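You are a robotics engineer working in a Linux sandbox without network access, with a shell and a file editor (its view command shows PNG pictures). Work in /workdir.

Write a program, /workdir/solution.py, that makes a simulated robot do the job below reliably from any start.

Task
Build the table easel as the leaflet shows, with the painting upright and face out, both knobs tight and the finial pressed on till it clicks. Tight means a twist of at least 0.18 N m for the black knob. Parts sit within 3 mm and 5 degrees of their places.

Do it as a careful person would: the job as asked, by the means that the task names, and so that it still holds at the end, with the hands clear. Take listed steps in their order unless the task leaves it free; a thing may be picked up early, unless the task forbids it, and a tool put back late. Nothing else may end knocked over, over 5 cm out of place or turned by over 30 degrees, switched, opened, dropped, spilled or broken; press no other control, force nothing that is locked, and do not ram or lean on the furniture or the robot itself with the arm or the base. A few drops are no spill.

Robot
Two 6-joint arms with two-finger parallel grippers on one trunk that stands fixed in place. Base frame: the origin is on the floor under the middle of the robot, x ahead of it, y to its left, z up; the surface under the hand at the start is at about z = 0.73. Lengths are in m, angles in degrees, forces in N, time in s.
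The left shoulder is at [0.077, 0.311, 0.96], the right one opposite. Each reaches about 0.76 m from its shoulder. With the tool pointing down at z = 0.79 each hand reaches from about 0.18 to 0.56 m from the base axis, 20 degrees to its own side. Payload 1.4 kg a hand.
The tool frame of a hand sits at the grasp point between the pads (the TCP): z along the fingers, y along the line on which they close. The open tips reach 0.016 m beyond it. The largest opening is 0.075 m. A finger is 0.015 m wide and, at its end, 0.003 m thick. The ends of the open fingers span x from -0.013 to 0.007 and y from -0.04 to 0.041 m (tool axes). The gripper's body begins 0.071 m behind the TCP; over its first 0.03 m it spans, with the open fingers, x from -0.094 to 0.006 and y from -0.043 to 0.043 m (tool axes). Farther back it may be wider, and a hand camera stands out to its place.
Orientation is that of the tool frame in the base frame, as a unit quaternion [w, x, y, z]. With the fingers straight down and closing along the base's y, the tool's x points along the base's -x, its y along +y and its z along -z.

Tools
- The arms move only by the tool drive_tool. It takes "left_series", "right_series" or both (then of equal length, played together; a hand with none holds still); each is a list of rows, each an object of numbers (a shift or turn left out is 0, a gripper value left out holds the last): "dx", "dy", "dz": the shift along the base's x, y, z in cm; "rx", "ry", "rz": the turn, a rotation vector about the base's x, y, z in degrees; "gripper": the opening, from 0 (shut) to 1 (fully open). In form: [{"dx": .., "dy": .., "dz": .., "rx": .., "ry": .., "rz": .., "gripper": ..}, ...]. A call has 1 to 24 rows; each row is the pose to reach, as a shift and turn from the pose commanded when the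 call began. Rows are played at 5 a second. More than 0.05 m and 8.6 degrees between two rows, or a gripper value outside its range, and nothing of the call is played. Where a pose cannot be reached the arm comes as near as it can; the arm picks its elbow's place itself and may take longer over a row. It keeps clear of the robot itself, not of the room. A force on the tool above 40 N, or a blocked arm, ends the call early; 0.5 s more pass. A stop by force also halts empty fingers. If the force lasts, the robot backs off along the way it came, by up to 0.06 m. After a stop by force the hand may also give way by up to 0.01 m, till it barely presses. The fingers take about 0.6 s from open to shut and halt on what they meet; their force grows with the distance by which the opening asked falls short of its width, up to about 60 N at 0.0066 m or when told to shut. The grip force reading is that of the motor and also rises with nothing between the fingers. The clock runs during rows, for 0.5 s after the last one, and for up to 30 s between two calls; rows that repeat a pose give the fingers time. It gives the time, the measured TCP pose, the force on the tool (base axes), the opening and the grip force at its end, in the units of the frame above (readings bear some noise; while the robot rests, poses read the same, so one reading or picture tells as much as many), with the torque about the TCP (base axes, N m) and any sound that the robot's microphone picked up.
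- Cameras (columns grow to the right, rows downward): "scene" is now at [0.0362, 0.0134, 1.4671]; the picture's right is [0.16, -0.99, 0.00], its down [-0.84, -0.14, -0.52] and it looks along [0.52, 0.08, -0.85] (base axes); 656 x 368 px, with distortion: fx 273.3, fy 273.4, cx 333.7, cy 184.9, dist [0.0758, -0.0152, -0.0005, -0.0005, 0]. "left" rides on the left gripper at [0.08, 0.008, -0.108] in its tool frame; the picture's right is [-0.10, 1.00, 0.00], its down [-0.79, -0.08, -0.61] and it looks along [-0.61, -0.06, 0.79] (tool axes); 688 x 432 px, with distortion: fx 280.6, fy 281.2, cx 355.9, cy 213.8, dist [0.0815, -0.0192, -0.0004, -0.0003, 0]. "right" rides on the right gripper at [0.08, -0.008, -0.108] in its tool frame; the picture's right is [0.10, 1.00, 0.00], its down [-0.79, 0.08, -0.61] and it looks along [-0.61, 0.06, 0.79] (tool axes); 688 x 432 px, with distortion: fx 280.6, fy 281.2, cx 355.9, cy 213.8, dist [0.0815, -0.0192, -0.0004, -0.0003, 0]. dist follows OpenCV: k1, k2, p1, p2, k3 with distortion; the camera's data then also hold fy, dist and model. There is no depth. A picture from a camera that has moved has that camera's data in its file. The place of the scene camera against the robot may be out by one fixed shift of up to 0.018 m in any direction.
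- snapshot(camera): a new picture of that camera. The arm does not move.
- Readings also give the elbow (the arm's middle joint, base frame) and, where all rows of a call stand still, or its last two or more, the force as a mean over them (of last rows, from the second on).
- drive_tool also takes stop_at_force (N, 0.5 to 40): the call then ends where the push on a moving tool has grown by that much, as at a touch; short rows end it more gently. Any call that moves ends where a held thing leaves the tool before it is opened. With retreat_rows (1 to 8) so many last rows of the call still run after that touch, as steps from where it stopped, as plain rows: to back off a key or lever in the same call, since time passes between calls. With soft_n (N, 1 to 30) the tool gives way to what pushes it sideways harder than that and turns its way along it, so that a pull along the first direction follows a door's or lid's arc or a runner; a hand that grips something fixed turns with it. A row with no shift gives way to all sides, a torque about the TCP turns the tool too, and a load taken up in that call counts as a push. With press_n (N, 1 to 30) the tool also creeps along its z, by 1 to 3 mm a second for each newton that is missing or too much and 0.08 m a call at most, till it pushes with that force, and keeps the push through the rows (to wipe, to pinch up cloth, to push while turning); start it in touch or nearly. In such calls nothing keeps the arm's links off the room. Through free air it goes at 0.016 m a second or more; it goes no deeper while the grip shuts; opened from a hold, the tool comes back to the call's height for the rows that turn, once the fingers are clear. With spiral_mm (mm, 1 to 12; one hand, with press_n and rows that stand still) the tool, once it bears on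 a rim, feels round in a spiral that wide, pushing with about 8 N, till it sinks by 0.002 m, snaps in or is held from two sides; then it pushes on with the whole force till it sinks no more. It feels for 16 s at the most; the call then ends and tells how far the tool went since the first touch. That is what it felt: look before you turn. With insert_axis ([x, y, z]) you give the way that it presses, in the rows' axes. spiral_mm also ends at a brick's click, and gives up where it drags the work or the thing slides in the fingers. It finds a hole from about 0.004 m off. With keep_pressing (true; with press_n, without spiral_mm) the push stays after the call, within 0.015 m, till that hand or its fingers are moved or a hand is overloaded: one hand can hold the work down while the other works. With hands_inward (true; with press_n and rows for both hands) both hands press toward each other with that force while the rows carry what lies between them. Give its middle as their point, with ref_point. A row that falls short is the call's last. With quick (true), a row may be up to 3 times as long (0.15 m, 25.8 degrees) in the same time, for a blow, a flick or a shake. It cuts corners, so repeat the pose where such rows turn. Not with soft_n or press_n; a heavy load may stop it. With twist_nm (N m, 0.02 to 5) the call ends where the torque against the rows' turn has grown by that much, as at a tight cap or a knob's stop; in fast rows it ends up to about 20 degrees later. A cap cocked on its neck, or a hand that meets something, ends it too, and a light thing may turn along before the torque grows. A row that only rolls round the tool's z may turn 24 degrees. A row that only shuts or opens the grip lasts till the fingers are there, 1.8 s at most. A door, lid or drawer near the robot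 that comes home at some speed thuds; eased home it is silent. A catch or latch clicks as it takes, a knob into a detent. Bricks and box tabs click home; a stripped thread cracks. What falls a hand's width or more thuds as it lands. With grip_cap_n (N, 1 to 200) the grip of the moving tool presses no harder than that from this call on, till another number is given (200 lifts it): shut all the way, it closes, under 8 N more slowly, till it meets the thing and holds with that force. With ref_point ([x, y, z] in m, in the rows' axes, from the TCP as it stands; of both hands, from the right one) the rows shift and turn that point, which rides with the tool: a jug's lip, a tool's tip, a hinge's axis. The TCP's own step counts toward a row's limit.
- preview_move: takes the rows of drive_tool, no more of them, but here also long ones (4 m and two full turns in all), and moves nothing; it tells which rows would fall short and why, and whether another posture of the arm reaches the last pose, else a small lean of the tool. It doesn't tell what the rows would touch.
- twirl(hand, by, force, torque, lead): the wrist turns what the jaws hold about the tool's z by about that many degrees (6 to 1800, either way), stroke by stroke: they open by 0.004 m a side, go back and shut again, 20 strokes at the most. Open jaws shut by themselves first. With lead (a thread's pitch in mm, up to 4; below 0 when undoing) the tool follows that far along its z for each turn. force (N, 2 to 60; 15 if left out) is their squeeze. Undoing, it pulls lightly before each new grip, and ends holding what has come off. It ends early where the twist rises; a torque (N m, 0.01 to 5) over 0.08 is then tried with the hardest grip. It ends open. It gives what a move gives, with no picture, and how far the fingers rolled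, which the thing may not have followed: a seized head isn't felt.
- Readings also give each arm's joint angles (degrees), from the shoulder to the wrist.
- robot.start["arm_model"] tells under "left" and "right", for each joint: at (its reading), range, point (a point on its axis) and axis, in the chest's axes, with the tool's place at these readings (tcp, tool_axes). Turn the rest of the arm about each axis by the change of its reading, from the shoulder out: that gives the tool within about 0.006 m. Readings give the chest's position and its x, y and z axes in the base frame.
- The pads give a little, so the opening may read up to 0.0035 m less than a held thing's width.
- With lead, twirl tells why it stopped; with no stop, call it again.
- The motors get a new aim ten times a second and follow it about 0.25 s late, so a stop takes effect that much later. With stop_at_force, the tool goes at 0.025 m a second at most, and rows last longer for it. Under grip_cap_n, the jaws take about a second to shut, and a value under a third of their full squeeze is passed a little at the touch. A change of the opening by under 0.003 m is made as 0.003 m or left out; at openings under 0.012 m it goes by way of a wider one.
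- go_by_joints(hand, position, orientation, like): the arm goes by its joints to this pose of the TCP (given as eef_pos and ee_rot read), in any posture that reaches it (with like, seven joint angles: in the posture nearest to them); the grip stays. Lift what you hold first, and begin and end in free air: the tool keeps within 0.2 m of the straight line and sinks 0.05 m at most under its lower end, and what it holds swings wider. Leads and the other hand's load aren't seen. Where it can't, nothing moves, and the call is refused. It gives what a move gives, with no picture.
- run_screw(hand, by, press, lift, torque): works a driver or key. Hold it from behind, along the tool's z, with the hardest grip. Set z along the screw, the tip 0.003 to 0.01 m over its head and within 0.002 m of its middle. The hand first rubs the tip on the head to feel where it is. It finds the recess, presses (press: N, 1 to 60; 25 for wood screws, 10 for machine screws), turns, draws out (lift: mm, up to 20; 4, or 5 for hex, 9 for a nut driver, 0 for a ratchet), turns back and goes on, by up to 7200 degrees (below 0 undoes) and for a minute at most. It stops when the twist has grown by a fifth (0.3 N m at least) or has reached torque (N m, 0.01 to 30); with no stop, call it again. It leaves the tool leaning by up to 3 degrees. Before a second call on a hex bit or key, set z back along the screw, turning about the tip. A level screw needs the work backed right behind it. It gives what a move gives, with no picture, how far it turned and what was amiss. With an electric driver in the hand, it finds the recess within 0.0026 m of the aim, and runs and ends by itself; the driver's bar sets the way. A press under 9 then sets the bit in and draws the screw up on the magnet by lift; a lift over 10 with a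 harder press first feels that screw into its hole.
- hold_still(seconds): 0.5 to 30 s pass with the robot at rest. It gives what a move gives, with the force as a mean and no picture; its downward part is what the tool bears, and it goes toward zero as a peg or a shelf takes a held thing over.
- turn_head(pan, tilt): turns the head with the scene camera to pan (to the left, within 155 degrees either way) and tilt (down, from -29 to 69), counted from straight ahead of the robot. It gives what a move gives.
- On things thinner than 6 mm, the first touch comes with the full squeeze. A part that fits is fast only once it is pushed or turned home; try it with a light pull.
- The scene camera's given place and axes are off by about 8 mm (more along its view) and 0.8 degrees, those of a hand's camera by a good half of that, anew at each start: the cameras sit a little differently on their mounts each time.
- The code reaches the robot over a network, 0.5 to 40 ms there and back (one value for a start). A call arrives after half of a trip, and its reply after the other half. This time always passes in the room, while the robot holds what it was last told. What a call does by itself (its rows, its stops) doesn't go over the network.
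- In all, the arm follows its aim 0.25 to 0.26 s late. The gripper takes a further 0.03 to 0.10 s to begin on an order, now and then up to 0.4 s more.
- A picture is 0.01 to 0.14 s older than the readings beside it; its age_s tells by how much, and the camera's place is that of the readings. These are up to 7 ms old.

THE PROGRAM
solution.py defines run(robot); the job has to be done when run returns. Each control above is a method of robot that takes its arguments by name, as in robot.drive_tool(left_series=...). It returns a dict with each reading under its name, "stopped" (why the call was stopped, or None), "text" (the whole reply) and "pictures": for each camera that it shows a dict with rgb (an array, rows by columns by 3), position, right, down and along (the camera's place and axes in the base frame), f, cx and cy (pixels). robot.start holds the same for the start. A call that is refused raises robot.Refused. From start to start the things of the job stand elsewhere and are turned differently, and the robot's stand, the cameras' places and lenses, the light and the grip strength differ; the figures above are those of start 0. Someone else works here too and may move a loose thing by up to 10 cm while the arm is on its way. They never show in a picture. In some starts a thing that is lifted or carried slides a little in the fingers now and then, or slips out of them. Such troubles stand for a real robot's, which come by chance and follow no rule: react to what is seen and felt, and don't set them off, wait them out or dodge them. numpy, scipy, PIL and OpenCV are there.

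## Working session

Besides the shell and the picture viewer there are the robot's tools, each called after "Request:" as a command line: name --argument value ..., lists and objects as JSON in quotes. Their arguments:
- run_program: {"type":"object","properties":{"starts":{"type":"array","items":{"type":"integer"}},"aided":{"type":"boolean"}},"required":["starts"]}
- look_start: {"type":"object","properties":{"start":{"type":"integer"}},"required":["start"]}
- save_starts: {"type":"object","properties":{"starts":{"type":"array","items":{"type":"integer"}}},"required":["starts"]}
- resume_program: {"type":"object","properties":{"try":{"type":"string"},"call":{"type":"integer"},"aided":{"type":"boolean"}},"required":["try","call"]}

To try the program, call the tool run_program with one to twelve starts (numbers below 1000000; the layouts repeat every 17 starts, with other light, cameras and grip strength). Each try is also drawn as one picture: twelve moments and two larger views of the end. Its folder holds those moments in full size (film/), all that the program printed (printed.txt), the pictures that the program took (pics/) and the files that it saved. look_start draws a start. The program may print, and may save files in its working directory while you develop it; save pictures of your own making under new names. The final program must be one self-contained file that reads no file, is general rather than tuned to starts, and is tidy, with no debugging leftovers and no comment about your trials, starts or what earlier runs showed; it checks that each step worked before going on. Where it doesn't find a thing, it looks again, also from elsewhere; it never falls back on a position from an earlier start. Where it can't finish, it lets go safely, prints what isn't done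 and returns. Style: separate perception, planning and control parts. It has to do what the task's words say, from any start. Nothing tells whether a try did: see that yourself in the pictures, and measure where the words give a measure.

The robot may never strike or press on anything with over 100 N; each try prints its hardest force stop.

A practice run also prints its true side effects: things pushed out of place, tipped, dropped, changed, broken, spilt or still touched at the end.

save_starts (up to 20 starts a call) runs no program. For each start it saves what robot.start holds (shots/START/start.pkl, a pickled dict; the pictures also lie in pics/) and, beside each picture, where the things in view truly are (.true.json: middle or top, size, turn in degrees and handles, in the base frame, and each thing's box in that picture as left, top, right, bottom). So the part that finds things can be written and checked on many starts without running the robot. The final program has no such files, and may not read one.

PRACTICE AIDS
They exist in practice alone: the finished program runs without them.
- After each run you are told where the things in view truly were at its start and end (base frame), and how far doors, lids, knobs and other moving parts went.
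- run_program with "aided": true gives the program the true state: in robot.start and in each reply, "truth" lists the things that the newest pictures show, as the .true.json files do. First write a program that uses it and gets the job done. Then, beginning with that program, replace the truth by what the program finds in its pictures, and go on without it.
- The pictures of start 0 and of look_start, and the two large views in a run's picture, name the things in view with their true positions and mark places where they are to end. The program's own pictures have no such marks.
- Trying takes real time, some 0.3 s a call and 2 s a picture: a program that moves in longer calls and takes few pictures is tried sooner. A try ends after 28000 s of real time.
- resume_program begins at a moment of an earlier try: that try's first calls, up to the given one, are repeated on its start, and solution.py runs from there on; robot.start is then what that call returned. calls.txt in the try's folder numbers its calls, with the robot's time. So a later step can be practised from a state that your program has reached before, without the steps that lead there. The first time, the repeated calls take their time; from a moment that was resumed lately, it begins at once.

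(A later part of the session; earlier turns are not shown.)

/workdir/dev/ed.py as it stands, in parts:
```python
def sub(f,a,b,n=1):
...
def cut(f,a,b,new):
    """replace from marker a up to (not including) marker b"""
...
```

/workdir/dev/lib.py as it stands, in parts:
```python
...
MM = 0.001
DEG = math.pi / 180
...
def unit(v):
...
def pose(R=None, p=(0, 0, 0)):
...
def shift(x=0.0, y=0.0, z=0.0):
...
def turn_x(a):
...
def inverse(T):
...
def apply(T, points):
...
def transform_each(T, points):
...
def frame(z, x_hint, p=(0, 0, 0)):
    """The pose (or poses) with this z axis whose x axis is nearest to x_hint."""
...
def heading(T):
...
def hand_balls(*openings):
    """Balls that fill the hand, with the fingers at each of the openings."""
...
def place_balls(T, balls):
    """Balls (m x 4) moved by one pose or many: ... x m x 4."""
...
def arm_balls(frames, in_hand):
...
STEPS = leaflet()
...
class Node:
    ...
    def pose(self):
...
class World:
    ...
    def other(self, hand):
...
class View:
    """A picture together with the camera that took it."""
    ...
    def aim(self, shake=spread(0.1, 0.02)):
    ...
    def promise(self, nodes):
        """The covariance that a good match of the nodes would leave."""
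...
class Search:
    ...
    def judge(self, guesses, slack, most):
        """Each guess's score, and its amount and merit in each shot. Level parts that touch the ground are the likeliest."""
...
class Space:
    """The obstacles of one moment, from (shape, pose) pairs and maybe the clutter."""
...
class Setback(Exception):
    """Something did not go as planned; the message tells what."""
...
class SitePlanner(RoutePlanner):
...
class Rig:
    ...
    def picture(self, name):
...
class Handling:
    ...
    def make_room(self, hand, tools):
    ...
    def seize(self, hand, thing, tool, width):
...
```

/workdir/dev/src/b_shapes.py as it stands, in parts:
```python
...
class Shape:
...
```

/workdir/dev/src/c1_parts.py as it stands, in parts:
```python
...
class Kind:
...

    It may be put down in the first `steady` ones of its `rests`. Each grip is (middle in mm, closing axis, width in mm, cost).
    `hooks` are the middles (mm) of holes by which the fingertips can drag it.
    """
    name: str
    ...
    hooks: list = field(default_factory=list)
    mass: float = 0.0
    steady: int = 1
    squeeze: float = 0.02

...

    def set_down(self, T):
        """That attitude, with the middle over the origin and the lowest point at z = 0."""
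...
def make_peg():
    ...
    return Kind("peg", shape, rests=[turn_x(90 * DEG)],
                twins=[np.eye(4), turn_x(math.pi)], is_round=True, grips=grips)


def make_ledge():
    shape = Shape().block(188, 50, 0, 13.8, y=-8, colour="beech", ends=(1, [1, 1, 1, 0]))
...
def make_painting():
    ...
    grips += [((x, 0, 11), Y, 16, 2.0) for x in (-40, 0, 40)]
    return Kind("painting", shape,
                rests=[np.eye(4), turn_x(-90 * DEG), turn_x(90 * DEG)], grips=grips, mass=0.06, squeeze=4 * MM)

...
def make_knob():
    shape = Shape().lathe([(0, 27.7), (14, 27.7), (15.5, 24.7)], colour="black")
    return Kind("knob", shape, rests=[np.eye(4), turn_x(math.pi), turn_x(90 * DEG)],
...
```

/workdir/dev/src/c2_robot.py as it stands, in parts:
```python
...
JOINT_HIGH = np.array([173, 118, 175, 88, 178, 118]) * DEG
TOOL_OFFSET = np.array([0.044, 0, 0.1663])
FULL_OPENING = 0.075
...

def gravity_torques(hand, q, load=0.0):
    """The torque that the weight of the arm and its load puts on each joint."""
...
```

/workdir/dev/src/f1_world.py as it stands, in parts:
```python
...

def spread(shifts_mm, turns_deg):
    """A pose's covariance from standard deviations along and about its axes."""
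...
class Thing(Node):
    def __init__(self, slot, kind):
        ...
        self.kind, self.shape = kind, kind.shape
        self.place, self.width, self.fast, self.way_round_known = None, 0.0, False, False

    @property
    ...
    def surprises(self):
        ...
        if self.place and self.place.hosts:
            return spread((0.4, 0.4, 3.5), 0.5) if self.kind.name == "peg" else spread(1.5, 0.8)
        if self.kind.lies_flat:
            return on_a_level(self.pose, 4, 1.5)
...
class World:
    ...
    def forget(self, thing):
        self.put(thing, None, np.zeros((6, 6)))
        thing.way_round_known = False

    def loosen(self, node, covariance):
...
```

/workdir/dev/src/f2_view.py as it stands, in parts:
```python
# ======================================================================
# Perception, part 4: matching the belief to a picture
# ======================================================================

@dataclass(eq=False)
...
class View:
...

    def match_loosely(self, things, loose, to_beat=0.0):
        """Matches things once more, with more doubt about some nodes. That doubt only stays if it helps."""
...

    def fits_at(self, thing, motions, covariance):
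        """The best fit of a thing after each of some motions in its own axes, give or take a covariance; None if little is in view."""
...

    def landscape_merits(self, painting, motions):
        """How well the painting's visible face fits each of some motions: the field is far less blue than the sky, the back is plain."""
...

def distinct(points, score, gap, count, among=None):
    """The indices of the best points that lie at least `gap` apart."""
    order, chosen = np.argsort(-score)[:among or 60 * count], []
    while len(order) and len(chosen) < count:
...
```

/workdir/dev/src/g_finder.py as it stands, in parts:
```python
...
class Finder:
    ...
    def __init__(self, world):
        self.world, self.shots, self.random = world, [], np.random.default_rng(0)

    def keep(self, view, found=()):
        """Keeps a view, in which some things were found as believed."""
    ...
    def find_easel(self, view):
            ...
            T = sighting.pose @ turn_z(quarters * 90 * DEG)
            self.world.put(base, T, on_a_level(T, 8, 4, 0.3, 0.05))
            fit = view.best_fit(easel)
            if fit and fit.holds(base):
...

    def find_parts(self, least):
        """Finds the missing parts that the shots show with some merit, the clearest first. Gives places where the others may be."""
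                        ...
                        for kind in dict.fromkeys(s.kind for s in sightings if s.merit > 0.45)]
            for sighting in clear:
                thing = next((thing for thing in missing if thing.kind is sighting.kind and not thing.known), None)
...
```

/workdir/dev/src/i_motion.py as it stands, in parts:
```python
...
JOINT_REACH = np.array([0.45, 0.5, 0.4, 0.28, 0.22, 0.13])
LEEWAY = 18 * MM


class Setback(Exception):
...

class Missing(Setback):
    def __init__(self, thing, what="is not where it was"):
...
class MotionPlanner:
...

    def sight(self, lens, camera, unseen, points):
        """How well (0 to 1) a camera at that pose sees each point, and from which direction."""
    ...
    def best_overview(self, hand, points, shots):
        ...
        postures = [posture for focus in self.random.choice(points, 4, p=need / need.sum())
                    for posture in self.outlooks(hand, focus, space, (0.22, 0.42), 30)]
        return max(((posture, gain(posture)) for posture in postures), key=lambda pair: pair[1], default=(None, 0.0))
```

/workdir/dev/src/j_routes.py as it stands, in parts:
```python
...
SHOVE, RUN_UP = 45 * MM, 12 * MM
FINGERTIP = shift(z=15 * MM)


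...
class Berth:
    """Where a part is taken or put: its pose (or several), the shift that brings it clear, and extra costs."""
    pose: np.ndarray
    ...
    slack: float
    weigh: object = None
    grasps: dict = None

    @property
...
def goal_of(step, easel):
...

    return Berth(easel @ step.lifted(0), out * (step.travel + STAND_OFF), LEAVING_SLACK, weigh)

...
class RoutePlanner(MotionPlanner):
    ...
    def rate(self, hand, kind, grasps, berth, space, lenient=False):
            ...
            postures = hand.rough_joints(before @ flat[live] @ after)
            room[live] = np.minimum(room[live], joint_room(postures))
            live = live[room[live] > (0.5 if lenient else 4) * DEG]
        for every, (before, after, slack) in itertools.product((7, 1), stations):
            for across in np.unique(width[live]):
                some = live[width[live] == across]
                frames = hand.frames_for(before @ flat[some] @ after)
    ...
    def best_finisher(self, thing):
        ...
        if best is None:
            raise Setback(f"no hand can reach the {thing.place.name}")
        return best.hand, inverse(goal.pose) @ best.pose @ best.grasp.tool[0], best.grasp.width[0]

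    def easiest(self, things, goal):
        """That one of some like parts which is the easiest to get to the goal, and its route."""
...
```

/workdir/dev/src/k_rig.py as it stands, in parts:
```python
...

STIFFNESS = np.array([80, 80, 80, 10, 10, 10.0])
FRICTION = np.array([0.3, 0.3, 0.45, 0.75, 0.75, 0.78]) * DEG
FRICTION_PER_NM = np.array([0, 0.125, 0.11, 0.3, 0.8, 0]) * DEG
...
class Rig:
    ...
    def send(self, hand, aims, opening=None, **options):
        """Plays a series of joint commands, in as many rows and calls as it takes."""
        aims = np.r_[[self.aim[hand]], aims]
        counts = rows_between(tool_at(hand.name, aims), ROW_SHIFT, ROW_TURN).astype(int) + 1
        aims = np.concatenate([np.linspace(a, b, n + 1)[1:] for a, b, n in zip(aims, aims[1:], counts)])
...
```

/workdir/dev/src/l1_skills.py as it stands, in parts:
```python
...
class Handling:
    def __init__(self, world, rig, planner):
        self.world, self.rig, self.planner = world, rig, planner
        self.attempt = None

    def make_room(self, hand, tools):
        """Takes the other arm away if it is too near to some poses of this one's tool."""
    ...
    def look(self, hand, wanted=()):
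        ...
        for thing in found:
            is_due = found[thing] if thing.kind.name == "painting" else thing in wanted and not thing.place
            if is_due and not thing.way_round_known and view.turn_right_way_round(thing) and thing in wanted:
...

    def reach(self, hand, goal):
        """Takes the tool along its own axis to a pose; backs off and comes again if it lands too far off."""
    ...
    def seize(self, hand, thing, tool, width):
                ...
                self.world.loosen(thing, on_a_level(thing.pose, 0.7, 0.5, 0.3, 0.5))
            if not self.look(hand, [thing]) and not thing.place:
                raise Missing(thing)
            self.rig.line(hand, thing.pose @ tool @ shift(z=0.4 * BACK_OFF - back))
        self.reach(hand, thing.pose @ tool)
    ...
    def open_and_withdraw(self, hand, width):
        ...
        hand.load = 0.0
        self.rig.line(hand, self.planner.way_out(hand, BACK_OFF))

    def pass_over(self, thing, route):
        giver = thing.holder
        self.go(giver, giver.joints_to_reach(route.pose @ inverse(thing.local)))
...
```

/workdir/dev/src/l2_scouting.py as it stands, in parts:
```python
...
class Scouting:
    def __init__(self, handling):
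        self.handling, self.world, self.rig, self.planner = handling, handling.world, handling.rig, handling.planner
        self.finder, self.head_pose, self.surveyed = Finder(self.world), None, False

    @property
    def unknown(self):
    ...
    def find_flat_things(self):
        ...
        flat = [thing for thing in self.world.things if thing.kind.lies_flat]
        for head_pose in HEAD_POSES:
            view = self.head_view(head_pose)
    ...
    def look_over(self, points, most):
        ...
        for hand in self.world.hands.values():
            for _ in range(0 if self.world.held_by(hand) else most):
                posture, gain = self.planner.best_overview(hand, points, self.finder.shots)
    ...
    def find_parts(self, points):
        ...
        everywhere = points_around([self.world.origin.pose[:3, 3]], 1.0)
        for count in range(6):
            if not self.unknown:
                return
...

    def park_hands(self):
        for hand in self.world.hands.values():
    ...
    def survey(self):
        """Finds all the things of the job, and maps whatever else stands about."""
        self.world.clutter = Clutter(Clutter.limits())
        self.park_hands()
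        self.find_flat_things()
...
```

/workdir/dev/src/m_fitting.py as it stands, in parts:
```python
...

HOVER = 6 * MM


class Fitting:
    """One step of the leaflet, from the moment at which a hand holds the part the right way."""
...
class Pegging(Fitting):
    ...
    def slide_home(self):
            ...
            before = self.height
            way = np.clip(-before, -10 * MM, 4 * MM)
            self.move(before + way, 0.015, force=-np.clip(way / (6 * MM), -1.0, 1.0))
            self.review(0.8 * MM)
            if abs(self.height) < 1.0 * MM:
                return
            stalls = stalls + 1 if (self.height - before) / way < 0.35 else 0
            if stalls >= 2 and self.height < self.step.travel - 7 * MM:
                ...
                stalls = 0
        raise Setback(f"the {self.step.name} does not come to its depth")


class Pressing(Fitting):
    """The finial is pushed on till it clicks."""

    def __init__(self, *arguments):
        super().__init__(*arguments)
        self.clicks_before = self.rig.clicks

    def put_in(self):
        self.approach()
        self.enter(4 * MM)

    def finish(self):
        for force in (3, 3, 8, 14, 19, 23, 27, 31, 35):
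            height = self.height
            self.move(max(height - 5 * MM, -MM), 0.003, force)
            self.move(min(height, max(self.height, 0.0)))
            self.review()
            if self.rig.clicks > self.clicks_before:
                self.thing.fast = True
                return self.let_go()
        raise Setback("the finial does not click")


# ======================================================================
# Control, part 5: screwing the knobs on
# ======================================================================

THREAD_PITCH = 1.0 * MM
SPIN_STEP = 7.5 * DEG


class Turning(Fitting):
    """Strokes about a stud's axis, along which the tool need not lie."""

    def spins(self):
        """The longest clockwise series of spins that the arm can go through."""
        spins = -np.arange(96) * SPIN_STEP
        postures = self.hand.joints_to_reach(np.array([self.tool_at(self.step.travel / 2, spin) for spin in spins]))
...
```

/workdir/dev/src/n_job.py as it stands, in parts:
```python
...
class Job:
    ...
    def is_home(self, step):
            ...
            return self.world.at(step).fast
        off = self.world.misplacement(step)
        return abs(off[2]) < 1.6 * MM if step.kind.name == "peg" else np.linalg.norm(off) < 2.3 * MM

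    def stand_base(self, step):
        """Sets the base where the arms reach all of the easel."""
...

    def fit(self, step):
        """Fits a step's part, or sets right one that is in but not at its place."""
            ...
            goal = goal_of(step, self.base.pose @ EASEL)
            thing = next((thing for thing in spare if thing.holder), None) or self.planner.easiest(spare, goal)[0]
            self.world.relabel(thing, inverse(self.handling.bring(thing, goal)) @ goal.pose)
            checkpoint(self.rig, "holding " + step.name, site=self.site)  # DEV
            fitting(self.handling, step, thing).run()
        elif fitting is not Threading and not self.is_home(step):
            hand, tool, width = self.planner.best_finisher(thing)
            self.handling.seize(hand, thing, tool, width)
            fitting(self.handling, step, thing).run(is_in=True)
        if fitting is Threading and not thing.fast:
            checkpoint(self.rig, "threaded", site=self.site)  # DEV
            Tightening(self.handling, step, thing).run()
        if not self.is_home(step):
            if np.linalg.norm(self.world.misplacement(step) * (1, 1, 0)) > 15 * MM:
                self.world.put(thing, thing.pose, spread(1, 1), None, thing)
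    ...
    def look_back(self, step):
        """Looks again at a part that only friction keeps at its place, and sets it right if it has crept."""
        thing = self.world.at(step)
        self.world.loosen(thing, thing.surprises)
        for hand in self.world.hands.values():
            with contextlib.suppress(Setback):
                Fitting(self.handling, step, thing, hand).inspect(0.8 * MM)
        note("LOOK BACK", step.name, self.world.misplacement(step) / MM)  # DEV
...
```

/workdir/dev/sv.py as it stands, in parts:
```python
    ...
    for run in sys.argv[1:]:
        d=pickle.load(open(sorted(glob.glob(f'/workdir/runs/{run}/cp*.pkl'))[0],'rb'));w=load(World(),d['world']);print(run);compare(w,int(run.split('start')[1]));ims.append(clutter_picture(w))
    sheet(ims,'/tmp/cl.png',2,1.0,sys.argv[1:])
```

```bash
cd /workdir/dev; cp -r src /tmp/src_bak_032; cat > e1.py <<'EOF'
from ed import *
# F1
sub('g_finder.py',"self.world.put(base, T, on_a_level(T, 8, 4, 0.3, 0.05))\n","self.world.put(base, T, on_a_level(T, 8, 4, 3, 0.3), None, view.camera)\n")
# F3
sub('g_finder.py',"""        self.world, self.shots, self.random = world, [], np.random.default_rng(0)
""","""        self.world, self.shots, self.random = world, [], np.random.default_rng(0)
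        self.overdue = set()
""")
cut('g_finder.py',"    def find_parts(self, least):","""

# ======================================================================
# Perception, part 6""",'''    def rank(self, sighting):
        """Which of two sightings at one place to believe. A small part fits onto a piece of a large one, but not the other way."""
        return sighting.merit + 0.08 * math.log(sighting.kind.shape.radius) + 0.08 * (sighting.kind in self.overdue)

    def start_over(self):
        """Forgets all loose parts, since one of them may have been taken for a missing one."""
        self.overdue = {thing.kind for thing in self.world.things if not thing.known}
        for thing in self.world.things:
            if not (thing.parent or thing.kind.lies_flat):
                self.world.forget(thing)

    def find_parts(self, least):
        """Finds the missing parts that the shots show with some merit, the clearest first. Gives places where the others may be."""
        while True:
            missing = [thing for thing in self.world.things if not (thing.known or thing.place or thing.kind.lies_flat)]
            sightings = [sighting for kind in dict.fromkeys(thing.kind for thing in missing)
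                         for sighting in self.sightings(kind) if self.has_room(sighting)]
            sightings.sort(key=self.rank, reverse=True)
            note("  find", *["%s %d,%d %.2f/%d;" % (s.kind.name, *s.middle[:2] * 1e3, s.merit, s.close_views) for s in sightings if s.merit > 0.5])  # DEV
            clear = [sighting for sighting in sightings if sighting.merit > least and sighting.close_views >= 2]
            if not clear:
                return [max((s for s in sightings if s.kind is kind), key=lambda s: s.merit).middle
                        for kind in dict.fromkeys(s.kind for s in sightings if s.merit > 0.45)]
            for k, sighting in enumerate(clear):
                thing = next((thing for thing in missing if thing.kind is sighting.kind and not thing.known), None)
                if thing and sighting.merit > clear[0].merit - 0.09 and self.has_room(sighting):
                    self.accept(thing, sighting.pose)
''')
sub('g_finder.py',"for k, sighting in enumerate(clear):","for sighting in clear:")
# F2
sub('l2_scouting.py',"""        self.finder, self.head_pose, self.surveyed = Finder(self.world), None, False
""","""        self.finder, self.head_pose, self.surveyed = Finder(self.world), None, False
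        self.head_poses, self.blank = collections.deque(HEAD_POSES), (self.world.values(), self.world.cov.copy())
""")
sub('l2_scouting.py',"for head_pose in HEAD_POSES:","for head_pose in self.head_poses:")
sub('l2_scouting.py',"for _ in range(0 if self.world.held_by(hand) else most):","for _ in range(most if len(points) and not self.world.held_by(hand) else 0):")
cut('l2_scouting.py',"        for count in range(6):\n            if not self.unknown:","    def park_hands",'''        for count in range(7):
            if not self.unknown:
                return
            self.look_over(points, 3 if count else 5)
            if count == 4:
                self.finder.start_over()
            places = self.finder.find_parts(0.56 if count else 0.62)
            points = points_around(places, 0.04) if places and count != 2 else everywhere
        if self.unknown:
            self.head_poses.rotate(-1)
            raise Setback(f"the {self.unknown[0].kind.name} was not found")

''')
sub('l2_scouting.py','''        self.world.clutter = Clutter(Clutter.limits())
''','''        self.world.restore(self.blank[0])
        self.world.cov, self.world.clutter, self.head_pose = self.blank[1].copy(), Clutter(Clutter.limits()), None
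''')
# F4
sub('c1_parts.py','''Shape().lathe([(0, 27.7), (14, 27.7), (15.5, 24.7)], colour="black")''','''Shape().lathe([(0, 25.7), (1, 27.7), (14.5, 27.7), (15.5, 25.7)], colour="black").bore(6, 0, 10, open_ends=(True, False))''')
sub('f1_world.py',"""        self.place, self.width, self.fast, self.way_round_known = None, 0.0, False, False
""","""        self.place, self.width, self.fast = None, 0.0, False
        self.leads = np.zeros(len(kind.ways_round) - 1)

    @property
    def other_ways(self):
        \"\"\"The other ways round that it may still lie, as no picture has given the believed one a clear lead over them.\"\"\"
        return self.kind.ways_round[1:][self.leads < CLEAR_LEAD]
""")
sub('f1_world.py',"        thing.way_round_known = False\n","        thing.leads[:] = 0\n")
sub('f1_world.py','''def spread(shifts_mm, turns_deg):''','''CLEAR_LEAD = 1.5


def spread(shifts_mm, turns_deg):''')
cut('f2_view.py',"    def match_loosely(","    def fits_at(",'''    def match_loosely(self, merits, loose):
        """Tries to beat the merits of some things, with more doubt about some nodes. That doubt only stays if it helps."""
        values, covariance, amount = self.world.values(), self.world.cov.copy(), self.amounts(list(merits))
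        for node in loose:
            self.world.loosen(node, node.surprises)
        found = self.match(list(merits), strict=True)
        if any(found.values()):
            found.update(self.match([thing for thing in found if not found[thing]]))
        if sum(amount[thing] * (found.get(thing, 0.0) - merits[thing] - 0.05) for thing in merits) > 0:
            return found
        self.world.restore(values)
        self.world.cov = covariance
        return merits

''')
cut('f2_view.py',"    def landscape_merits(","\n\ndef distinct(",'''    def landscape_leads(self, painting):
        """The leads of the painting as believed over its other ways: the field is far less blue than the sky, and the back is plain."""
        skin, ways = self.render([painting])[1], painting.kind.ways_round
        skin = skin.pick(np.abs(skin.local[:, 1]) > 7.5 * MM)
        _, green, blue = np.log(self.picture.rgb.reshape(-1, 3)[self.picture.index_of(skin.pixel)] + 8.0).T
        low, high = ((green - blue)[side * (skin.local[:, 2] - 55 * MM) > 20 * MM] for side in (-1, 1))
        if min(len(low), len(high)) < 5:
            return 0.0
        shown = np.clip((np.median(low) - np.median(high)) / 0.6, -1, 1)
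        misses = np.abs(shown - (ways[:, 1, 1] * skin.local[0, 1] < 0) * ways[:, 2, 2]) - 0.01 * ways[:, 2, 2]
        return 2 * CLEAR_LEAD * (misses[1:] - misses[0])

    def edge_leads(self, thing, covariance):
        own, *rivals = self.fits_at(thing, thing.kind.ways_round, covariance)
        leads = np.array([own.lead_over(rival) if own and rival else 0.0 for rival in rivals])
        return leads * [bool(winner and winner.holds(thing)) for winner in np.where(leads > 0, own, rivals)]

    def telling(self, thing):
        """How much is in view that tells a thing from its other ways round."""
        local, own, amounts = thing.local, self.render([thing])[0], []
        for way in thing.other_ways:
            thing.local = local @ way
            rival = self.render([thing])[0]
            amounts.append(sum(self.edge_weights(a)[unshared(a, b)].sum() for a, b in ((own, rival), (rival, own)) if len(a) and len(b)))
        thing.local = local
        return np.mean(np.sqrt(amounts)) ** 2

    def turn_right_way_round(self, thing):
        """Tells whether the picture shows a thing another way round than believed, and if so mends the belief."""
        size = np.ptp(thing.shape.skin, axis=0)
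        turns = np.minimum(7 * MM / np.maximum(np.roll(size, 1), np.roll(size, 2)) / DEG, 8)
        doubt = spread_at(np.eye(4), shift(*thing.shape.heart), spread(2, turns))
        leads = self.landscape_leads(thing) if thing.kind.name == "painting" else self.edge_leads(thing, doubt)
        note("  leads", thing.kind.name, np.round(leads, 1)) if np.any(leads) else None  # DEV
        thing.leads = np.where(np.abs(leads) > np.abs(thing.leads), leads, thing.leads)
        if thing.leads.min() > -CLEAR_LEAD:
            return False
        self.world.relabel(thing, thing.kind.ways_round[1 + thing.leads.argmin()])
        self.world.loosen(thing, doubt)
        self.match([thing])
        thing.leads[:] = 0
        return True

    def check(self, things):
        """Like match, but allows for a thing that was nudged and for a camera that is not quite where it is believed."""
        self.block_own_hand()
        found = self.match([thing for thing in things if thing.known])
        amount = self.amounts([thing for thing in found if thing.holder is not self.camera.parent])
        missed = sorted((thing for thing in amount if not found[thing]), key=amount.get, reverse=True)
        if 2 * sum(amount[thing] for thing in missed) > sum(amount.values()):
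            found.update(self.match_loosely({thing: found[thing] for thing in amount}, [self.camera.parent, missed[0].root]))
        for thing in sorted(found, key=lambda thing: -thing.shape.radius):
            if not found[thing]:
                found.update(self.match([thing]))
            if found[thing] < (0.8 if thing.holder else 0.6):
                found.update(self.match_loosely({each: found[each] for each in found if thing in (each, each.parent)}, [thing]))
        return found
''')
EOF
python e1.py; grep -n "def bore" -A12 src/b_shapes.py; grep -n "\.check(\|best_outlook\|way_round" src/*.py; grep -n "def visible_edges" -A32 src/d_edges.py
```

```text
130:    def bore(self, diameter, z0, z1, x=0.0, **options):
131-        return self.hole(circle(diameter, z0, x), circle(diameter, z1, x), **options)
132-
133-    @property
134-    def colours(self):
135-        return np.unique(self.skin_colour[self.skin_colour >= 0])
136-
137-    @property
138-    def heart(self):
139-        """The middle of the coloured skin, without metal tips."""
140-        return (self.skin.min(0) + self.skin.max(0)) / 2
141-
142-    def balls(self):
src/f2_view.py:291:    def turn_right_way_round(self, thing):
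src/i_motion.py:155:    def best_outlook(self, hand, nodes, focus, doubt, space, distances=(0.13, 0.27)):
src/l1_skills.py:70:        found = view.check([thing for thing in self.world.things if thing in wanted
src/l1_skills.py:80:            if is_due and not thing.way_round_known and view.turn_right_way_round(thing) and thing in wanted:
src/m_fitting.py:84:            posture, left = self.planner.best_outlook(self.watcher, nodes, focus, doubt, self.planner.space(arm=self.hand, more=sweep))
src/m_fitting.py:194:            view.check([thing for thing in self.world.things if thing.root is self.base and thing is not self.thing])
208:def visible_edges(picture, placed, wanted, up, spacing=4.0):
209-    samples = unhidden(picture, placed, wanted, functools.partial(outline, spacing=spacing))
210-    samples.trust = samples.trust * np.where(samples.contour & (samples.far_face @ up < -0.8), 0.45, 1.0)
211-    samples.line = samples.line + 1000 * samples.owner
212-    return thin_out_crowded(samples, spacing)
213-
214-
215-def visible_skin(picture, placed, wanted, edges):
216-    samples = unhidden(picture, placed, wanted, skin_spots)
217-    if len(samples) and len(edges):
218-        samples = samples.pick(cKDTree(edges.pixel).query(samples.pixel)[0] > 1.6)
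219-    return samples
220-
221-
222-def thin_out_crowded(samples, spacing):
223-    """Edges that run side by side blur into one: drop inner ones, trust contours less."""
224-    pairs = cKDTree(samples.pixel).query_pairs(math.hypot(3.0, spacing * 0.6), output_type="ndarray")
225-    i, j = pairs.T
226-    gap = np.abs(np.sum((samples.pixel[i] - samples.pixel[j]) * samples.normal[i], 1))
227-    parallel = np.abs(np.sum(samples.normal[i] * samples.normal[j], 1)) > 0.94
228-    crowded = np.zeros(len(samples), bool)
229-    crowded[pairs[parallel & (gap < 3.0) & (gap > 0.5) & (samples.line[i] != samples.line[j])]] = True
230-    samples.trust = samples.trust * np.where(crowded, 0.5, 1.0)
231-    return samples.pick(~crowded | samples.contour)
232-
233-
234-def nearest_edges(picture, samples, scale):
235-    """Per sample the picture's best edge within about `scale` pixels along the normal: its offset and quality (0 to 1)."""
236-    offsets = np.arange(-2 * scale - 1, 2 * scale + 1.01, PROFILE_STEP)
237-    if not len(samples):
238-        return np.zeros(0), np.zeros(0)
239-    normal = samples.normal[:, None]
240-    tangent = normal[..., ::-1] * (-1, 1)
```

```bash
cd /workdir/dev; cat > e1.py <<'EOF'
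from ed import *
cut('i_motion.py',"    def best_outlook(","    def sight(",'''    def judge_view(self, hand, posture, judge):
        """What a judge makes of the view that a hand's camera would have in a posture, and a factor for the way there."""
        now, hand.q = hand.q, posture
        view = View(self.world, hand.lens, hand.camera)
        view.aim(spread(0.7, 0.15))
        verdict, hand.q = judge(view), now
        return verdict, 1 + 0.3 * np.linalg.norm((posture - now) * JOINT_REACH)

    def best_outlook(self, hand, nodes, focus, doubt, space):
        """The posture whose picture of the nodes would leave the least doubt(covariance), and that doubt."""
        return min(((posture, math.prod(self.judge_view(hand, posture, lambda view: doubt(view.promise(nodes)))))
                    for posture in [hand.q, *self.outlooks(hand, focus, space, CLOSE_RANGE, 14)]), key=lambda pair: pair[1])

    def best_close_look(self, thing):
        """The hand and the new posture whose picture would best tell which way round a part lies, or None."""
        longest = np.diag(np.ptp(thing.shape.skin, axis=0))[np.ptp(thing.shape.skin, axis=0).argmax()]
        foci, best = apply(thing.pose, thing.shape.heart + np.outer((-0.45, 0, 0.45), longest)), (2.0, None)
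        for hand, focus in itertools.product(self.world.hands.values(), foci):
            for posture in self.outlooks(hand, focus, self.space(arm=self.world.other(hand)), CLOSE_RANGE, 8):
                amount, effort = self.judge_view(hand, posture, lambda view: view.telling(thing))
                best = max(best, (amount / effort * (effort > 1.03), (hand, posture)), key=lambda pair: pair[0])
        return best[1]

''')
sub('i_motion.py',"LEEWAY = 18 * MM\n","LEEWAY = 18 * MM\nCLOSE_RANGE, FAR_RANGE = (0.13, 0.27), (0.22, 0.42)\n")
sub('i_motion.py',"(0.22, 0.42), 30)","FAR_RANGE, 30)")
cut('l1_skills.py',"            is_due = found[thing] if","    def reach(",'''            is_due = found[thing] if thing.kind.name == "painting" else thing in wanted and not thing.parent
            if is_due and len(thing.other_ways) and view.turn_right_way_round(thing) and thing in wanted:
                self.attempt = None
                raise Setback(f"the {thing.kind.name} is another way round than it seemed")
        self.in_view = set(found)
        return {thing for thing in wanted if found.get(thing)}

    def examine(self, thing):
        """Looks at a loose part from where its telling details show, till it is clear which way round it lies."""
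        for _ in range(3):
            outlook = len(thing.other_ways) and self.planner.best_close_look(thing)
            if not outlook:
                return
            self.go(*outlook)
            self.world.loosen(thing, on_a_level(thing.pose, 0.7, 0.5, 0.3, 0.5))
            view, found = self.observe(outlook[0], [thing])
            note("  examine", thing.kind.name, "%.1f" % view.telling(thing))  # DEV
            if not (view.turn_right_way_round(thing) or found.get(thing)):
                raise Missing(thing)

''')
sub('l1_skills.py',"        self.attempt = None\n\n    def make_room","        self.attempt, self.in_view = None, set()\n\n    def make_room")
# F7
sub('l1_skills.py',"""            if not self.look(hand, [thing]) and not thing.place:
                raise Missing(thing)
""","""            if not self.look(hand, [thing]) and (thing in self.in_view or not thing.place):
                raise Setback(f"the {thing.place.name} is not seen clearly") if thing.place else Missing(thing)
""")
# F6
sub('l1_skills.py',"""        self.rig.line(hand, self.planner.way_out(hand, BACK_OFF))
""","""        self.rig.line(hand, self.planner.way_out(hand, BACK_OFF))
        if self.planner.clearance(hand, hand.q, self.planner.space()) < 5 * MM:
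            self.rig.line(hand, self.planner.way_out(hand, BACK_OFF / 2))
""")
# F10
sub('k_rig.py',"        aims = np.r_[[self.aim[hand]], aims]\n","        aims = np.r_[[self.aim[hand]], np.clip(aims, JOINT_LOW - 1.5 * DEG, JOINT_HIGH + 1.5 * DEG)]\n")
sub('j_routes.py','''    """Where a part is taken or put: its pose (or several), the shift that brings it clear, and extra costs."""''','''    """Where a part is taken or put: its pose (or several), the shift that brings it clear, extra costs, and the force it takes."""''')
sub('j_routes.py',"    weigh: object = None\n","    weigh: object = None\n    force: float = 0.0\n")
sub('j_routes.py',"LEAVING_SLACK, weigh)","LEAVING_SLACK, weigh, 25.0 * (step.kind.name == \"finial\"))")
sub('j_routes.py',"""            room[live] = np.minimum(room[live], joint_room(postures))
""","""            room[live] = np.minimum(room[live], joint_room(postures))
            if berth.force:
                aims = postures + torques_for(hand.name, postures, berth.pose[:3, 3], -berth.force * unit(berth.clear)) / STIFFNESS
                room[live] = np.minimum(room[live], joint_room(aims) + 3 * DEG)
""")
sub('c2_robot.py','''def gravity_torques(''','''def torques_for(hand, q, point, force):
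    """The torques with which the joints make the hand push at a point."""
    frames = link_frames(hand, q)
    return np.sum(world_axes(hand, frames) * np.cross(point - frames[..., :6, :3, 3], force), -1)


def gravity_torques(''')
sub('k_rig.py',"STIFFNESS = np.array([80, 80, 80, 10, 10, 10.0])\n","")
sub('c2_robot.py',"TOOL_OFFSET = np","STIFFNESS = np.array([80, 80, 80, 10, 10, 10.0])\nTOOL_OFFSET = np")
EOF
python e1.py; cat src/j_site.py; grep -n "at its end" ../runs/031_start39/log.txt | head -3; python - <<'EOF'
import pickle
s=pickle.load(open('/workdir/shots/0/start.pkl','rb'))
print([(j['at'],j['range']) for j in s['arm_model']['left']['joints']] if 'joints' in s['arm_model']['left'] else s['arm_model']['left'])
EOF
```

```text
# ======================================================================
# Planning, part 4: where to stand the base, so that the short arms reach every step
# ======================================================================

CHANGE_OF_HANDS, CHANGE_OF_GRIP = 3.0, 6.0


class SitePlanner(RoutePlanner):
    def free_sites(self):
        base = self.world.one("base")
        sites = np.array([shift(x, y, TABLE_Z) @ turn_z(yaw) for x in np.arange(0.26, 0.45, 0.02)
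                          for y in np.arange(-0.24, 0.25, 0.03) for yaw in np.arange(0, 360, 12) * DEG])
        rim = np.c_[base.shape.skin[:360:3], np.zeros(120)]
        sites = sites[self.space(without=base).clearance(place_balls(sites, rim), table=False) > 0.02]
        return sites[np.linalg.norm(sites[:, :2, 3], axis=1) < 0.47]

    def fetching_costs(self, kind):
        """For each hand and each grasp, what it would cost to get such a part held that way."""
        grasps, costs = grasps_of(kind), []
        for thing in self.world.all(kind.name):
            direct = np.array([self.rate(hand, kind, grasps, resting(thing.pose, kind), self.space(without=thing)).min(0)
                               for hand in self.world.hands.values()])
            passed = np.where(np.isfinite(direct[::-1].min(1, keepdims=True)) & kind.passable, CHANGE_OF_HANDS, CHANGE_OF_GRIP)
            costs.append(np.minimum(direct, passed))
        return dict(zip(self.world.hands.values(), grasps.cost + np.mean(costs, 0)))

    def reach_costs(self, step, sites, fetching):
        """About what a step would cost at each site, judged by the easel's own parts and the arms' reach."""
        easel, kind, all_grasps = shift(z=TABLE_Z) @ EASEL, step.kind, grasps_of(step.kind)
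        berth = goal_of(step, easel)
        built = Space([(earlier.kind.shape, easel @ earlier.place) for earlier in STEPS[:STEPS.index(step)]])
        tools = berth.pose @ kind.alike()[:, None] @ all_grasps.tool
        gap = np.full(tools.shape[:2], np.inf)
        for (before, after, slack), across in itertools.product(berth.stations, np.unique(all_grasps.width)):
            some = (all_grasps.width == across) & (gap > MM)
            balls = place_balls(before @ tools[some] @ after, hand_balls(across + slack)[::-4])
            gap[some] = np.minimum(gap[some], built.clearance(balls, 0.012))
        tightness = np.where(gap > MM, gap_cost(np.maximum(gap, 0)), np.inf)
        best = np.full(len(sites), np.inf)
        for hand, cost in fetching.items():
            traits = all_grasps.traits
            chosen = np.unique(np.concatenate([
                distinct(traits, -(own + tightness.min(0)), 1.0, 12 if kind.is_round else 50) for own in (cost, all_grasps.cost)]))
            chosen = chosen[np.isfinite(tightness.min(0)[chosen])]
            on_table = (sites @ shift(z=-TABLE_Z))[:, None, None]
            room = np.min([joint_room(hand.rough_joints(on_table @ (before @ tools[:, chosen] @ after)))
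                           for before, after, _ in berth.stations[:3]], 0)
            costs = np.where(room > 6 * DEG, room_cost(room) + tightness[:, chosen], np.inf)
            best = np.minimum(best, (berth.weigh(tools[:, chosen], costs) + cost[chosen]).min((1, 2)))
        return best

    def rehearse(self, site):
        """What the routes of all steps would cost with the base at a site."""
        before, waiting, total = self.world.values(), list(self.world.things), 0.0
        try:
            for step in STEPS:
                goal = goal_of(step, site @ EASEL) if step.hosts else resting(site, step.kind)
                thing, route = self.easiest([thing for thing in waiting if thing.kind is step.kind], goal)
                thing.local = site @ EASEL @ step.place
                waiting.remove(thing)
                total += route.cost
                note("   ", step.name, "%.1f" % route.cost, route.hand.name, route.then)  # DEV
        except Setback as setback:
            note("   ", setback)  # DEV
            total += 100 * len(waiting)
        self.world.restore(before)
        return total

    def site(self):
        """The best pose for the base."""
        sites = self.free_sites()
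        costs = np.zeros(len(sites))
        for name in ("ledge", "knob", "peg", "painting", "finial", "upright", "mast", "holder", "rail", "collar"):
            fetching = self.fetching_costs(KINDS[name])
            for step in (step for step in STEPS if step.kind.name == name):
                costs += np.minimum(np.concatenate([self.reach_costs(step, sites, fetching)]), 30)
                hopeful = np.argsort(costs)[:max(150, len(costs) // 2)]
                sites, costs = sites[hopeful], costs[hopeful]
        traits = np.c_[sites[:, :2, 3] / 0.04, sites[:, :2, 0] / 0.3]
        best = (math.inf, None)
        for count, k in enumerate(distinct(traits, -costs, 1.0, 12)):
            note("  site", sites[k, :2, 3], round(heading(sites[k]) / DEG), "%.1f" % costs[k])  # DEV
            best = min(best, (self.rehearse(sites[k]), sites[k]), key=lambda pair: pair[0])
            if best[0] < costs[k] + 6 or (best[0] < 100 and count >= 3):
                break
        return best[1]
1184:2096.9   STOP right None rm can: row 3 (row 3: joint 4 at its end (1 is at the shoulder); short by 0.007 m and 1.0 degrees) [ 30.8   19.95 142.48 -87.09  73.32  12.6 ] [ 30.6   24.39 142.78 -93.13  72.18  14.37]
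1185:2100.0 SETBACK the right arm was stopped: out of reach, approached as far as the arm can: row 3 (row 3: joint 4 at its end (1 is at the shoulder); short by 0.007 m and 1.0 degrees)
{'at': [-32.06, 5.4, 0.0, 93.16, 81.38, 90.33, -31.36], 'range': [[-148.0, 173.0], [-88.0, 118.0], [0.0, 0.0], [2.0, 175.0], [-88.0, 88.0], [2.0, 178.0], [-118.0, 118.0]], 'point': [[0.06, 0.3, -0.0409], [0.077, 0.3106, 0.0], [0.077, 0.3106, 0.0], [0.098, 0.3238, 0.2628], [0.3109, 0.4572, 0.2856], [0.3444, 0.4782, 0.2117], [0.3109, 0.4574, 0.1764]], 'axis': [[0.0, 0.0, -1.0], [-0.5309, 0.8475, 0.0], [0.0, 0.0, 0.0], [-0.5309, 0.8475, 0.0], [-0.5309, 0.8475, 0.0], [0.8475, 0.5309, 0.0009], [0.0023, -0.0054, 1.0]], 'slides': [False, False, False, False, False, False, False], 'tcp': [0.2666, 0.4576, 0.0455], 'tool_axes': [[-0.9999, -0.0123, 0.0022], [-0.0123, 0.9999, 0.0055], [-0.0023, 0.0054, -1.0]]}
```

```bash
cd /workdir/dev; cat > e1.py <<'EOF'
from ed import *
sub('k_rig.py',"np.clip(aims, JOINT_LOW - 1.5 * DEG, JOINT_HIGH + 1.5 * DEG)","np.clip(aims, JOINT_LOW + 0.1 * DEG, JOINT_HIGH - 0.1 * DEG)")
sub('c1_parts.py',"""    `hooks` are the middles (mm) of holes by which the fingertips can drag it.
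""","""    `hooks` are the middles (mm) of holes by which the fingertips can drag it. If it can slide at its place in the easel,
    `ends` are the two points (mm) at which to push it to and fro.
""")
sub('c1_parts.py',"    mass: float = 0.0\n","    ends: list = field(default_factory=list)\n    mass: float = 0.0\n")
sub('c1_parts.py',"is_round=True, grips=grips)\n\n\ndef make_ledge","is_round=True, grips=grips, ends=[(0, 0, -24), (0, 0, 24)])\n\n\ndef make_ledge")
sub('c1_parts.py',"""    return Kind("painting", shape,
                rests=[np.eye(4), turn_x(-90 * DEG), turn_x(90 * DEG)], grips=grips, mass=0.06, squeeze=4 * MM)""","""    return Kind("painting", shape, rests=[np.eye(4), turn_x(-90 * DEG), turn_x(90 * DEG)],
                grips=grips, ends=[(-85, 0, 30), (85, 0, 30)], mass=0.06, squeeze=4 * MM)""")
sub('c1_parts.py','''    def set_down(self, T):''','''    @property
    def slide(self):
        """The axis along which it can slide at its place; zero if there is none."""
        return unit(np.subtract(*self.ends[::-1])) if self.ends else np.zeros(3)

    def set_down(self, T):''')
sub('f1_world.py',"""            return spread((0.4, 0.4, 3.5), 0.5) if self.kind.name == "peg" else spread(1.5, 0.8)
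""","""            return {"peg": spread((0.4, 0.4, 3.5), 0.5), "painting": spread((6, 1.5, 1), (3, 0.8, 1))}.get(self.kind.name, spread(1.5, 0.8))
""")
sub('j_routes.py','''    def easiest(self''','''    def best_nudge(self, thing, way, count=6000):
        """The hand whose shut fingertips can best push a part by a shift in its own axes, and the tool's pose there at the touch."""
        toward, end = unit(way), min(np.multiply(thing.kind.ends, MM), key=way.dot)
        tools = frame(toward + unit(self.random.normal(size=(count, 3))), self.random.normal(size=(count, 3)))
        ahead = toward @ tools[:, :3, :3]
        inner = (TIP_CORNER - 1.5 * MM) * np.tanh(ahead / (0.15, 0.15, 0.001))
        leading = inner + ahead * np.sum(np.abs(ahead) * TIP_CORNER - ahead * inner, 1, keepdims=True)
        tools[:, :3, 3] = end - transform_each(tools, leading)
        own_gap = Space([(thing.shape, shift(*3 * MM * toward))]).clearance(place_balls(tools, hand_balls(0.0)), table=False)
        tools, space, routes = tools[own_gap > 2 * MM], self.space(without=thing), []
        stations = np.stack([thing.pose @ shift(*offset) @ tools for offset in (-RUN_UP * toward, way / 2, way + 2 * MM * toward)], 1)
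        stations = np.concatenate([stations[:, :1] @ shift(z=-BACK_OFF * t) for t in (1, 0.5)] + [stations], 1)
        for hand in self.world.hands.values():
            room = joint_room(hand.rough_joints(stations)).min(1)
            live = np.flatnonzero(room > 4 * DEG)[:600]
            gap = space.clearance(arm_balls(hand.frames_for(stations[live]), hand_balls(0.0)), 0.015).min(1)
            cost = room_cost(room[live]) + gap_cost(gap / 2) - 0.5 * tools[live, :3, 2] @ toward + self.dislike(hand, thing.pose @ tools[live])
            routes += [Route(cost[k], hand, None, "nudge", tools[live[k]]) for k in np.flatnonzero(gap > 1.5 * MM)]
        if not routes:
            raise Setback(f"no hand can reach the {thing.place.name}")
        return cheapest(routes).hand, cheapest(routes).pose

    def easiest(self''')
sub('j_routes.py',"FINGERTIP = shift(z=15 * MM)\n","FINGERTIP, TIP_CORNER = shift(z=15 * MM), np.array([6, 2.75, 16.2]) * MM\n")
sub('m_fitting.py','''HOVER = 6 * MM
''','''HOVER = 6 * MM
# The pegs slope, and creep backward while the uprights are worked on. So they are set a little forward.
PEG_LEAD = 0.9 * MM
''')
sub('m_fitting.py',"way = np.clip(-before, -10 * MM, 4 * MM)","way = np.clip(PEG_LEAD - before, -10 * MM, 4 * MM)")
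sub('m_fitting.py',"            if abs(self.height) < 1.0 * MM:\n                return\n","            if abs(self.height - PEG_LEAD) < 0.9 * MM:\n                return\n")
sub('m_fitting.py','''        raise Setback(f"the {self.step.name} does not come to its depth")
''','''        raise Setback(f"the {self.step.name} does not come to its depth")

    def finish(self):
        self.slide_home()
        self.let_go(self.height)


def way_home(world, step):
    """The shift, in its own axes, that would bring a step's part to where it is wanted."""
    return -world.misplacement(step) - Z * PEG_LEAD * (step.kind.name == "peg")


class Nudging(Fitting):
    """Pushes a peg or the painting along to its place with the shut fingertips, bit by bit and by eye."""

    def __init__(self, handling, step, thing):
        way = thing.kind.slide * (thing.kind.slide @ way_home(handling.world, step))
        hand, touch = handling.planner.best_nudge(thing, way)
        super().__init__(handling, step, thing, hand)
        self.open_grasp, self.toward = touch, unit(way)

    @property
    def rest(self):
        return way_home(self.world, self.step) @ self.toward

    @property
    def advance(self):
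        """How far the fingertips are beyond the end of the part as it is believed."""
        return (inverse(self.thing.pose) @ self.hand.pose @ inverse(self.grasp) @ pose(None, self.grasp[:3, 3]))[:3, 3] @ self.toward - self.grasp[:3, 3] @ self.toward

    def tool_beyond(self, advance):
        return self.thing.pose @ shift(*advance * self.toward) @ self.grasp

    def sweep(self):
        return [self.tool_beyond(-RUN_UP) @ shift(z=-BACK_OFF), self.tool_beyond(-RUN_UP), self.tool_beyond(self.rest)]

    def push_along(self):
        extra = -1.2 * MM
        for _ in range(7):
            before, rest = self.advance, self.rest
            if rest < 0.7 * MM:
                return
            self.rig.line(self.hand, self.tool_beyond(rest + extra), 0.01, free=False)
            pushed = max(self.advance - max(before, 0.0), 0.0)
            self.thing.local = self.thing.local @ shift(*pushed * self.toward)
            self.world.loosen(self.thing, spread(0.2 + 1.5 * self.thing.kind.slide, 0.3))
            self.review(0.45 * MM)
            note("  nudged: rest %.1f -> %.1f, advance %.1f -> %.1f, pushed %.1f" % (rest / MM, self.rest / MM, before / MM, self.advance / MM, pushed / MM))  # DEV
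            extra = max(self.advance - 0.3 * MM, extra + 0.3 * MM) if rest - self.rest < 0.6 * MM else self.advance - 0.3 * MM
        raise Setback(f"the {self.step.name} does not slide")

    def run(self):
        self.handling.attempt = self.hand, self.tool_beyond(0.0)
        self.handling.make_room(self.hand, self.sweep())
        self.handling.go(self.hand, self.hand.joints_to_reach(self.sweep()[0]), 0.0)
        try:
            for gap in (RUN_UP, 5 * MM):
                self.handling.look(self.hand, [self.thing])
                self.rig.line(self.hand, self.tool_beyond(-gap), 0.03, free=False)
            self.handling.look(self.hand, [self.thing])
            self.push_along()
        finally:
            entry, start, _ = self.sweep()
            self.rig.line(self.hand, entry, via=[start], free=False)
''')
cut('n_job.py',"        off = self.world.misplacement(step)\n        return abs","    def stand_base",'''        way = way_home(self.world, step)
        return abs(way[2]) < 1.4 * MM if step.kind.name == "peg" else np.linalg.norm(way) < 2.3 * MM

''')
cut('n_job.py',"        elif fitting is not Threading and not self.is_home(step):","        if fitting is Threading and not",'''        elif fitting is not Threading and not self.is_home(step):
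            self.look_at(step)
            self.mend(step, fitting)
''')
sub('n_job.py','''    def fit(self, step):''','''    def look_at(self, step):
        """Looks anew at a part that sits in the easel."""
        thing = self.world.at(step)
        self.world.loosen(thing, thing.surprises)
        for hand in self.world.hands.values():
            with contextlib.suppress(Setback):
                Fitting(self.handling, step, thing, hand).inspect(0.45 * MM if step.kind.name == "peg" else 0.8 * MM)
        note("LOOK AT", step.name, self.world.misplacement(step) / MM)  # DEV

    def mend(self, step, fitting):
        """Pushes a part along if it has only slid, and else takes it anew."""
        thing, way = self.world.at(step), way_home(self.world, step)
        if self.is_home(step):
            return
        if abs(way @ step.kind.slide) > 0.6 * np.linalg.norm(way) and len(self.planner.failures) < 2:
            with contextlib.suppress(OutOfReach):
                return Nudging(self.handling, step, thing).run()
        hand, tool, width = self.planner.best_finisher(thing)
        self.handling.seize(hand, thing, tool, width)
        fitting(self.handling, step, thing).run(is_in=True)

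    def fit(self, step):''')
sub('n_job.py',"if np.linalg.norm(self.world.misplacement(step) * (1, 1, 0)) > 15 * MM:","if np.linalg.norm(self.world.misplacement(step) * (1, 1, 0) * (1 - step.kind.slide)) > 15 * MM:")
cut('n_job.py',"        thing = self.world.at(step)\n        self.world.loosen(thing, thing.surprises)\n        for hand in self.world.hands.values():\n            with contextlib.suppress(Setback):\n                Fitting(self.handling, step, thing, hand).inspect(0.8 * MM)","        if not self.is_home(step):\n            self.work_at","        self.look_at(step)\n")
sub('n_job.py',"""            thing = next((thing for thing in spare if thing.holder), None) or self.planner.easiest(spare, goal)[0]
""","""            thing = next((thing for thing in spare if thing.holder), None) or self.choose(spare, goal)
""")
sub('n_job.py','''    def look_at(self, step):''','''    def choose(self, spare, goal):
        for thing in spare:
            self.handling.examine(thing)
        return self.planner.easiest(spare, goal)[0] if len(spare) > 1 else spare[0]

    def look_at(self, step):''')
sub('i_motion.py','''class Missing(Setback):''','''class OutOfReach(Setback):
    def __init__(self, thing):
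        super().__init__(f"no hand can reach the {thing.place.name}")


class Missing(Setback):''')
sub('j_routes.py','''raise Setback(f"no hand can reach the {thing.place.name}")''',"raise OutOfReach(thing)",2)
sub('m_fitting.py',"""        return (inverse(self.thing.pose) @ self.hand.pose @ inverse(self.grasp) @ pose(None, self.grasp[:3, 3]))[:3, 3] @ self.toward - self.grasp[:3, 3] @ self.toward
""","""        return ((inverse(self.thing.pose) @ self.hand.pose - self.grasp) @ FINGERTIP)[:3, 3] @ self.toward
""")
EOF
python e1.py; python build.py r5.py; cat > nu1.py <<'EOF'
"""feasibility of nudges at the sites of earlier runs"""
from lk import *
for run in sys.argv[1:]:
    fs=sorted(glob.glob(f'/workdir/runs/{run}/cp*.pkl'))
    if len(fs)<3: continue
    d=pickle.load(open(fs[2],'rb'));w=load(World(),d['world']);b=w.one('base');P=SitePlanner(w)
    for t in w.things:
        if not t.kind.lies_flat: t.place=None
    b.place=STEPS[0]
    for st in STEPS[1:]:
        t=next(t for t in w.all(st.kind.name) if not t.place);w.put(t,b.pose@EASEL@st.place,spread(.3,.2),b,b);t.place=st
    o=[]
    for st in STEPS:
        if st.kind.ends:
            for sg in (-1,1):
                t0=time.time()
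                try:
                    h,T=P.best_nudge(w.at(st),sg*3*MM*st.kind.slide);t=w.at(st)
                    o.append('%s%+d %s z%.1f r%d g%.0f'%(st.name[:7],sg,h.name[0],sg*T[:3,2]@st.kind.slide,joint_room(h.rough_joints(t.pose@T))/DEG,P.space(without=t).clearance(arm_balls(h.frames_for(t.pose@T),hand_balls(0.)))/MM))
                except Setback: o.append('%s%+d NONE'%(st.name[:7],sg))
    print(run,(b.pose[:2,3]*1e3).round(),round(heading(b.pose)/DEG),' | '.join(o),'%.1fs'%(time.time()-t0))
EOF
python nu1.py $(ls ../runs | grep '^02[4-7]\|^031')
```

```text
3867 lines
026_start0 [419.  60.] -168 left pe-1 r z0.7 r37 g8 | left pe+1 NONE | right p-1 r z0.7 r32 g8 | right p+1 NONE | paintin-1 r z0.7 r43 g8 | paintin+1 l z0.1 r33 g8 0.1s
026_start1 [300.  31.] -180 left pe-1 r z0.8 r32 g8 | left pe+1 NONE | right p-1 r z0.7 r23 g7 | right p+1 NONE | paintin-1 l z0.1 r17 g6 | paintin+1 l z0.3 r25 g7 0.1s
026_start2 [358.  -1.] 156 left pe-1 r z0.8 r29 g7 | left pe+1 NONE | right p-1 r z0.7 r22 g7 | right p+1 NONE | paintin-1 r z0.6 r46 g9 | paintin+1 r z0.5 r25 g9 0.1s
026_start4 [417.   3.] -179 left pe-1 r z0.7 r40 g8 | left pe+1 NONE | right p-1 r z0.6 r36 g8 | right p+1 NONE | paintin-1 l z0.6 r41 g9 | paintin+1 l z0.1 r23 g8 0.1s
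027_start20 [299. 121.] 180 left pe-1 r z0.8 r39 g8 | left pe+1 NONE | right p-1 r z0.7 r26 g7 | right p+1 NONE | paintin-1 NONE | paintin+1 l z0.1 r37 g8 0.1s
027_start22 [421.  62.] -167 left pe-1 r z0.7 r37 g8 | left pe+1 NONE | right p-1 r z0.7 r32 g8 | right p+1 NONE | paintin-1 l z0.7 r37 g9 | paintin+1 l z0.1 r33 g8 0.1s
027_start25 [400.  61.] -168 left pe-1 r z0.7 r38 g8 | left pe+1 NONE | right p-1 r z0.7 r33 g8 | right p+1 NONE | paintin-1 r z0.7 r43 g8 | paintin+1 l z0.1 r32 g8 0.1s
027_start33 [419.  32.] -168 left pe-1 r z0.7 r36 g8 | left pe+1 NONE | right p-1 r z0.7 r31 g8 | right p+1 NONE | paintin-1 l z0.6 r45 g9 | paintin+1 l z0.1 r34 g8 0.1s
031_start28 [338.  60.] 168 left pe-1 r z0.8 r34 g8 | left pe+1 NONE | right p-1 r z0.7 r26 g7 | right p+1 NONE | paintin-1 l z0.6 r16 g6 | paintin+1 r z0.3 r26 g9 0.1s
031_start39 [439.  62.] -168 left pe-1 r z0.7 r36 g8 | left pe+1 NONE | right p-1 r z0.7 r35 g8 | right p+1 NONE | paintin-1 r z0.7 r47 g8 | paintin+1 l z0.1 r33 g8 0.1s
```

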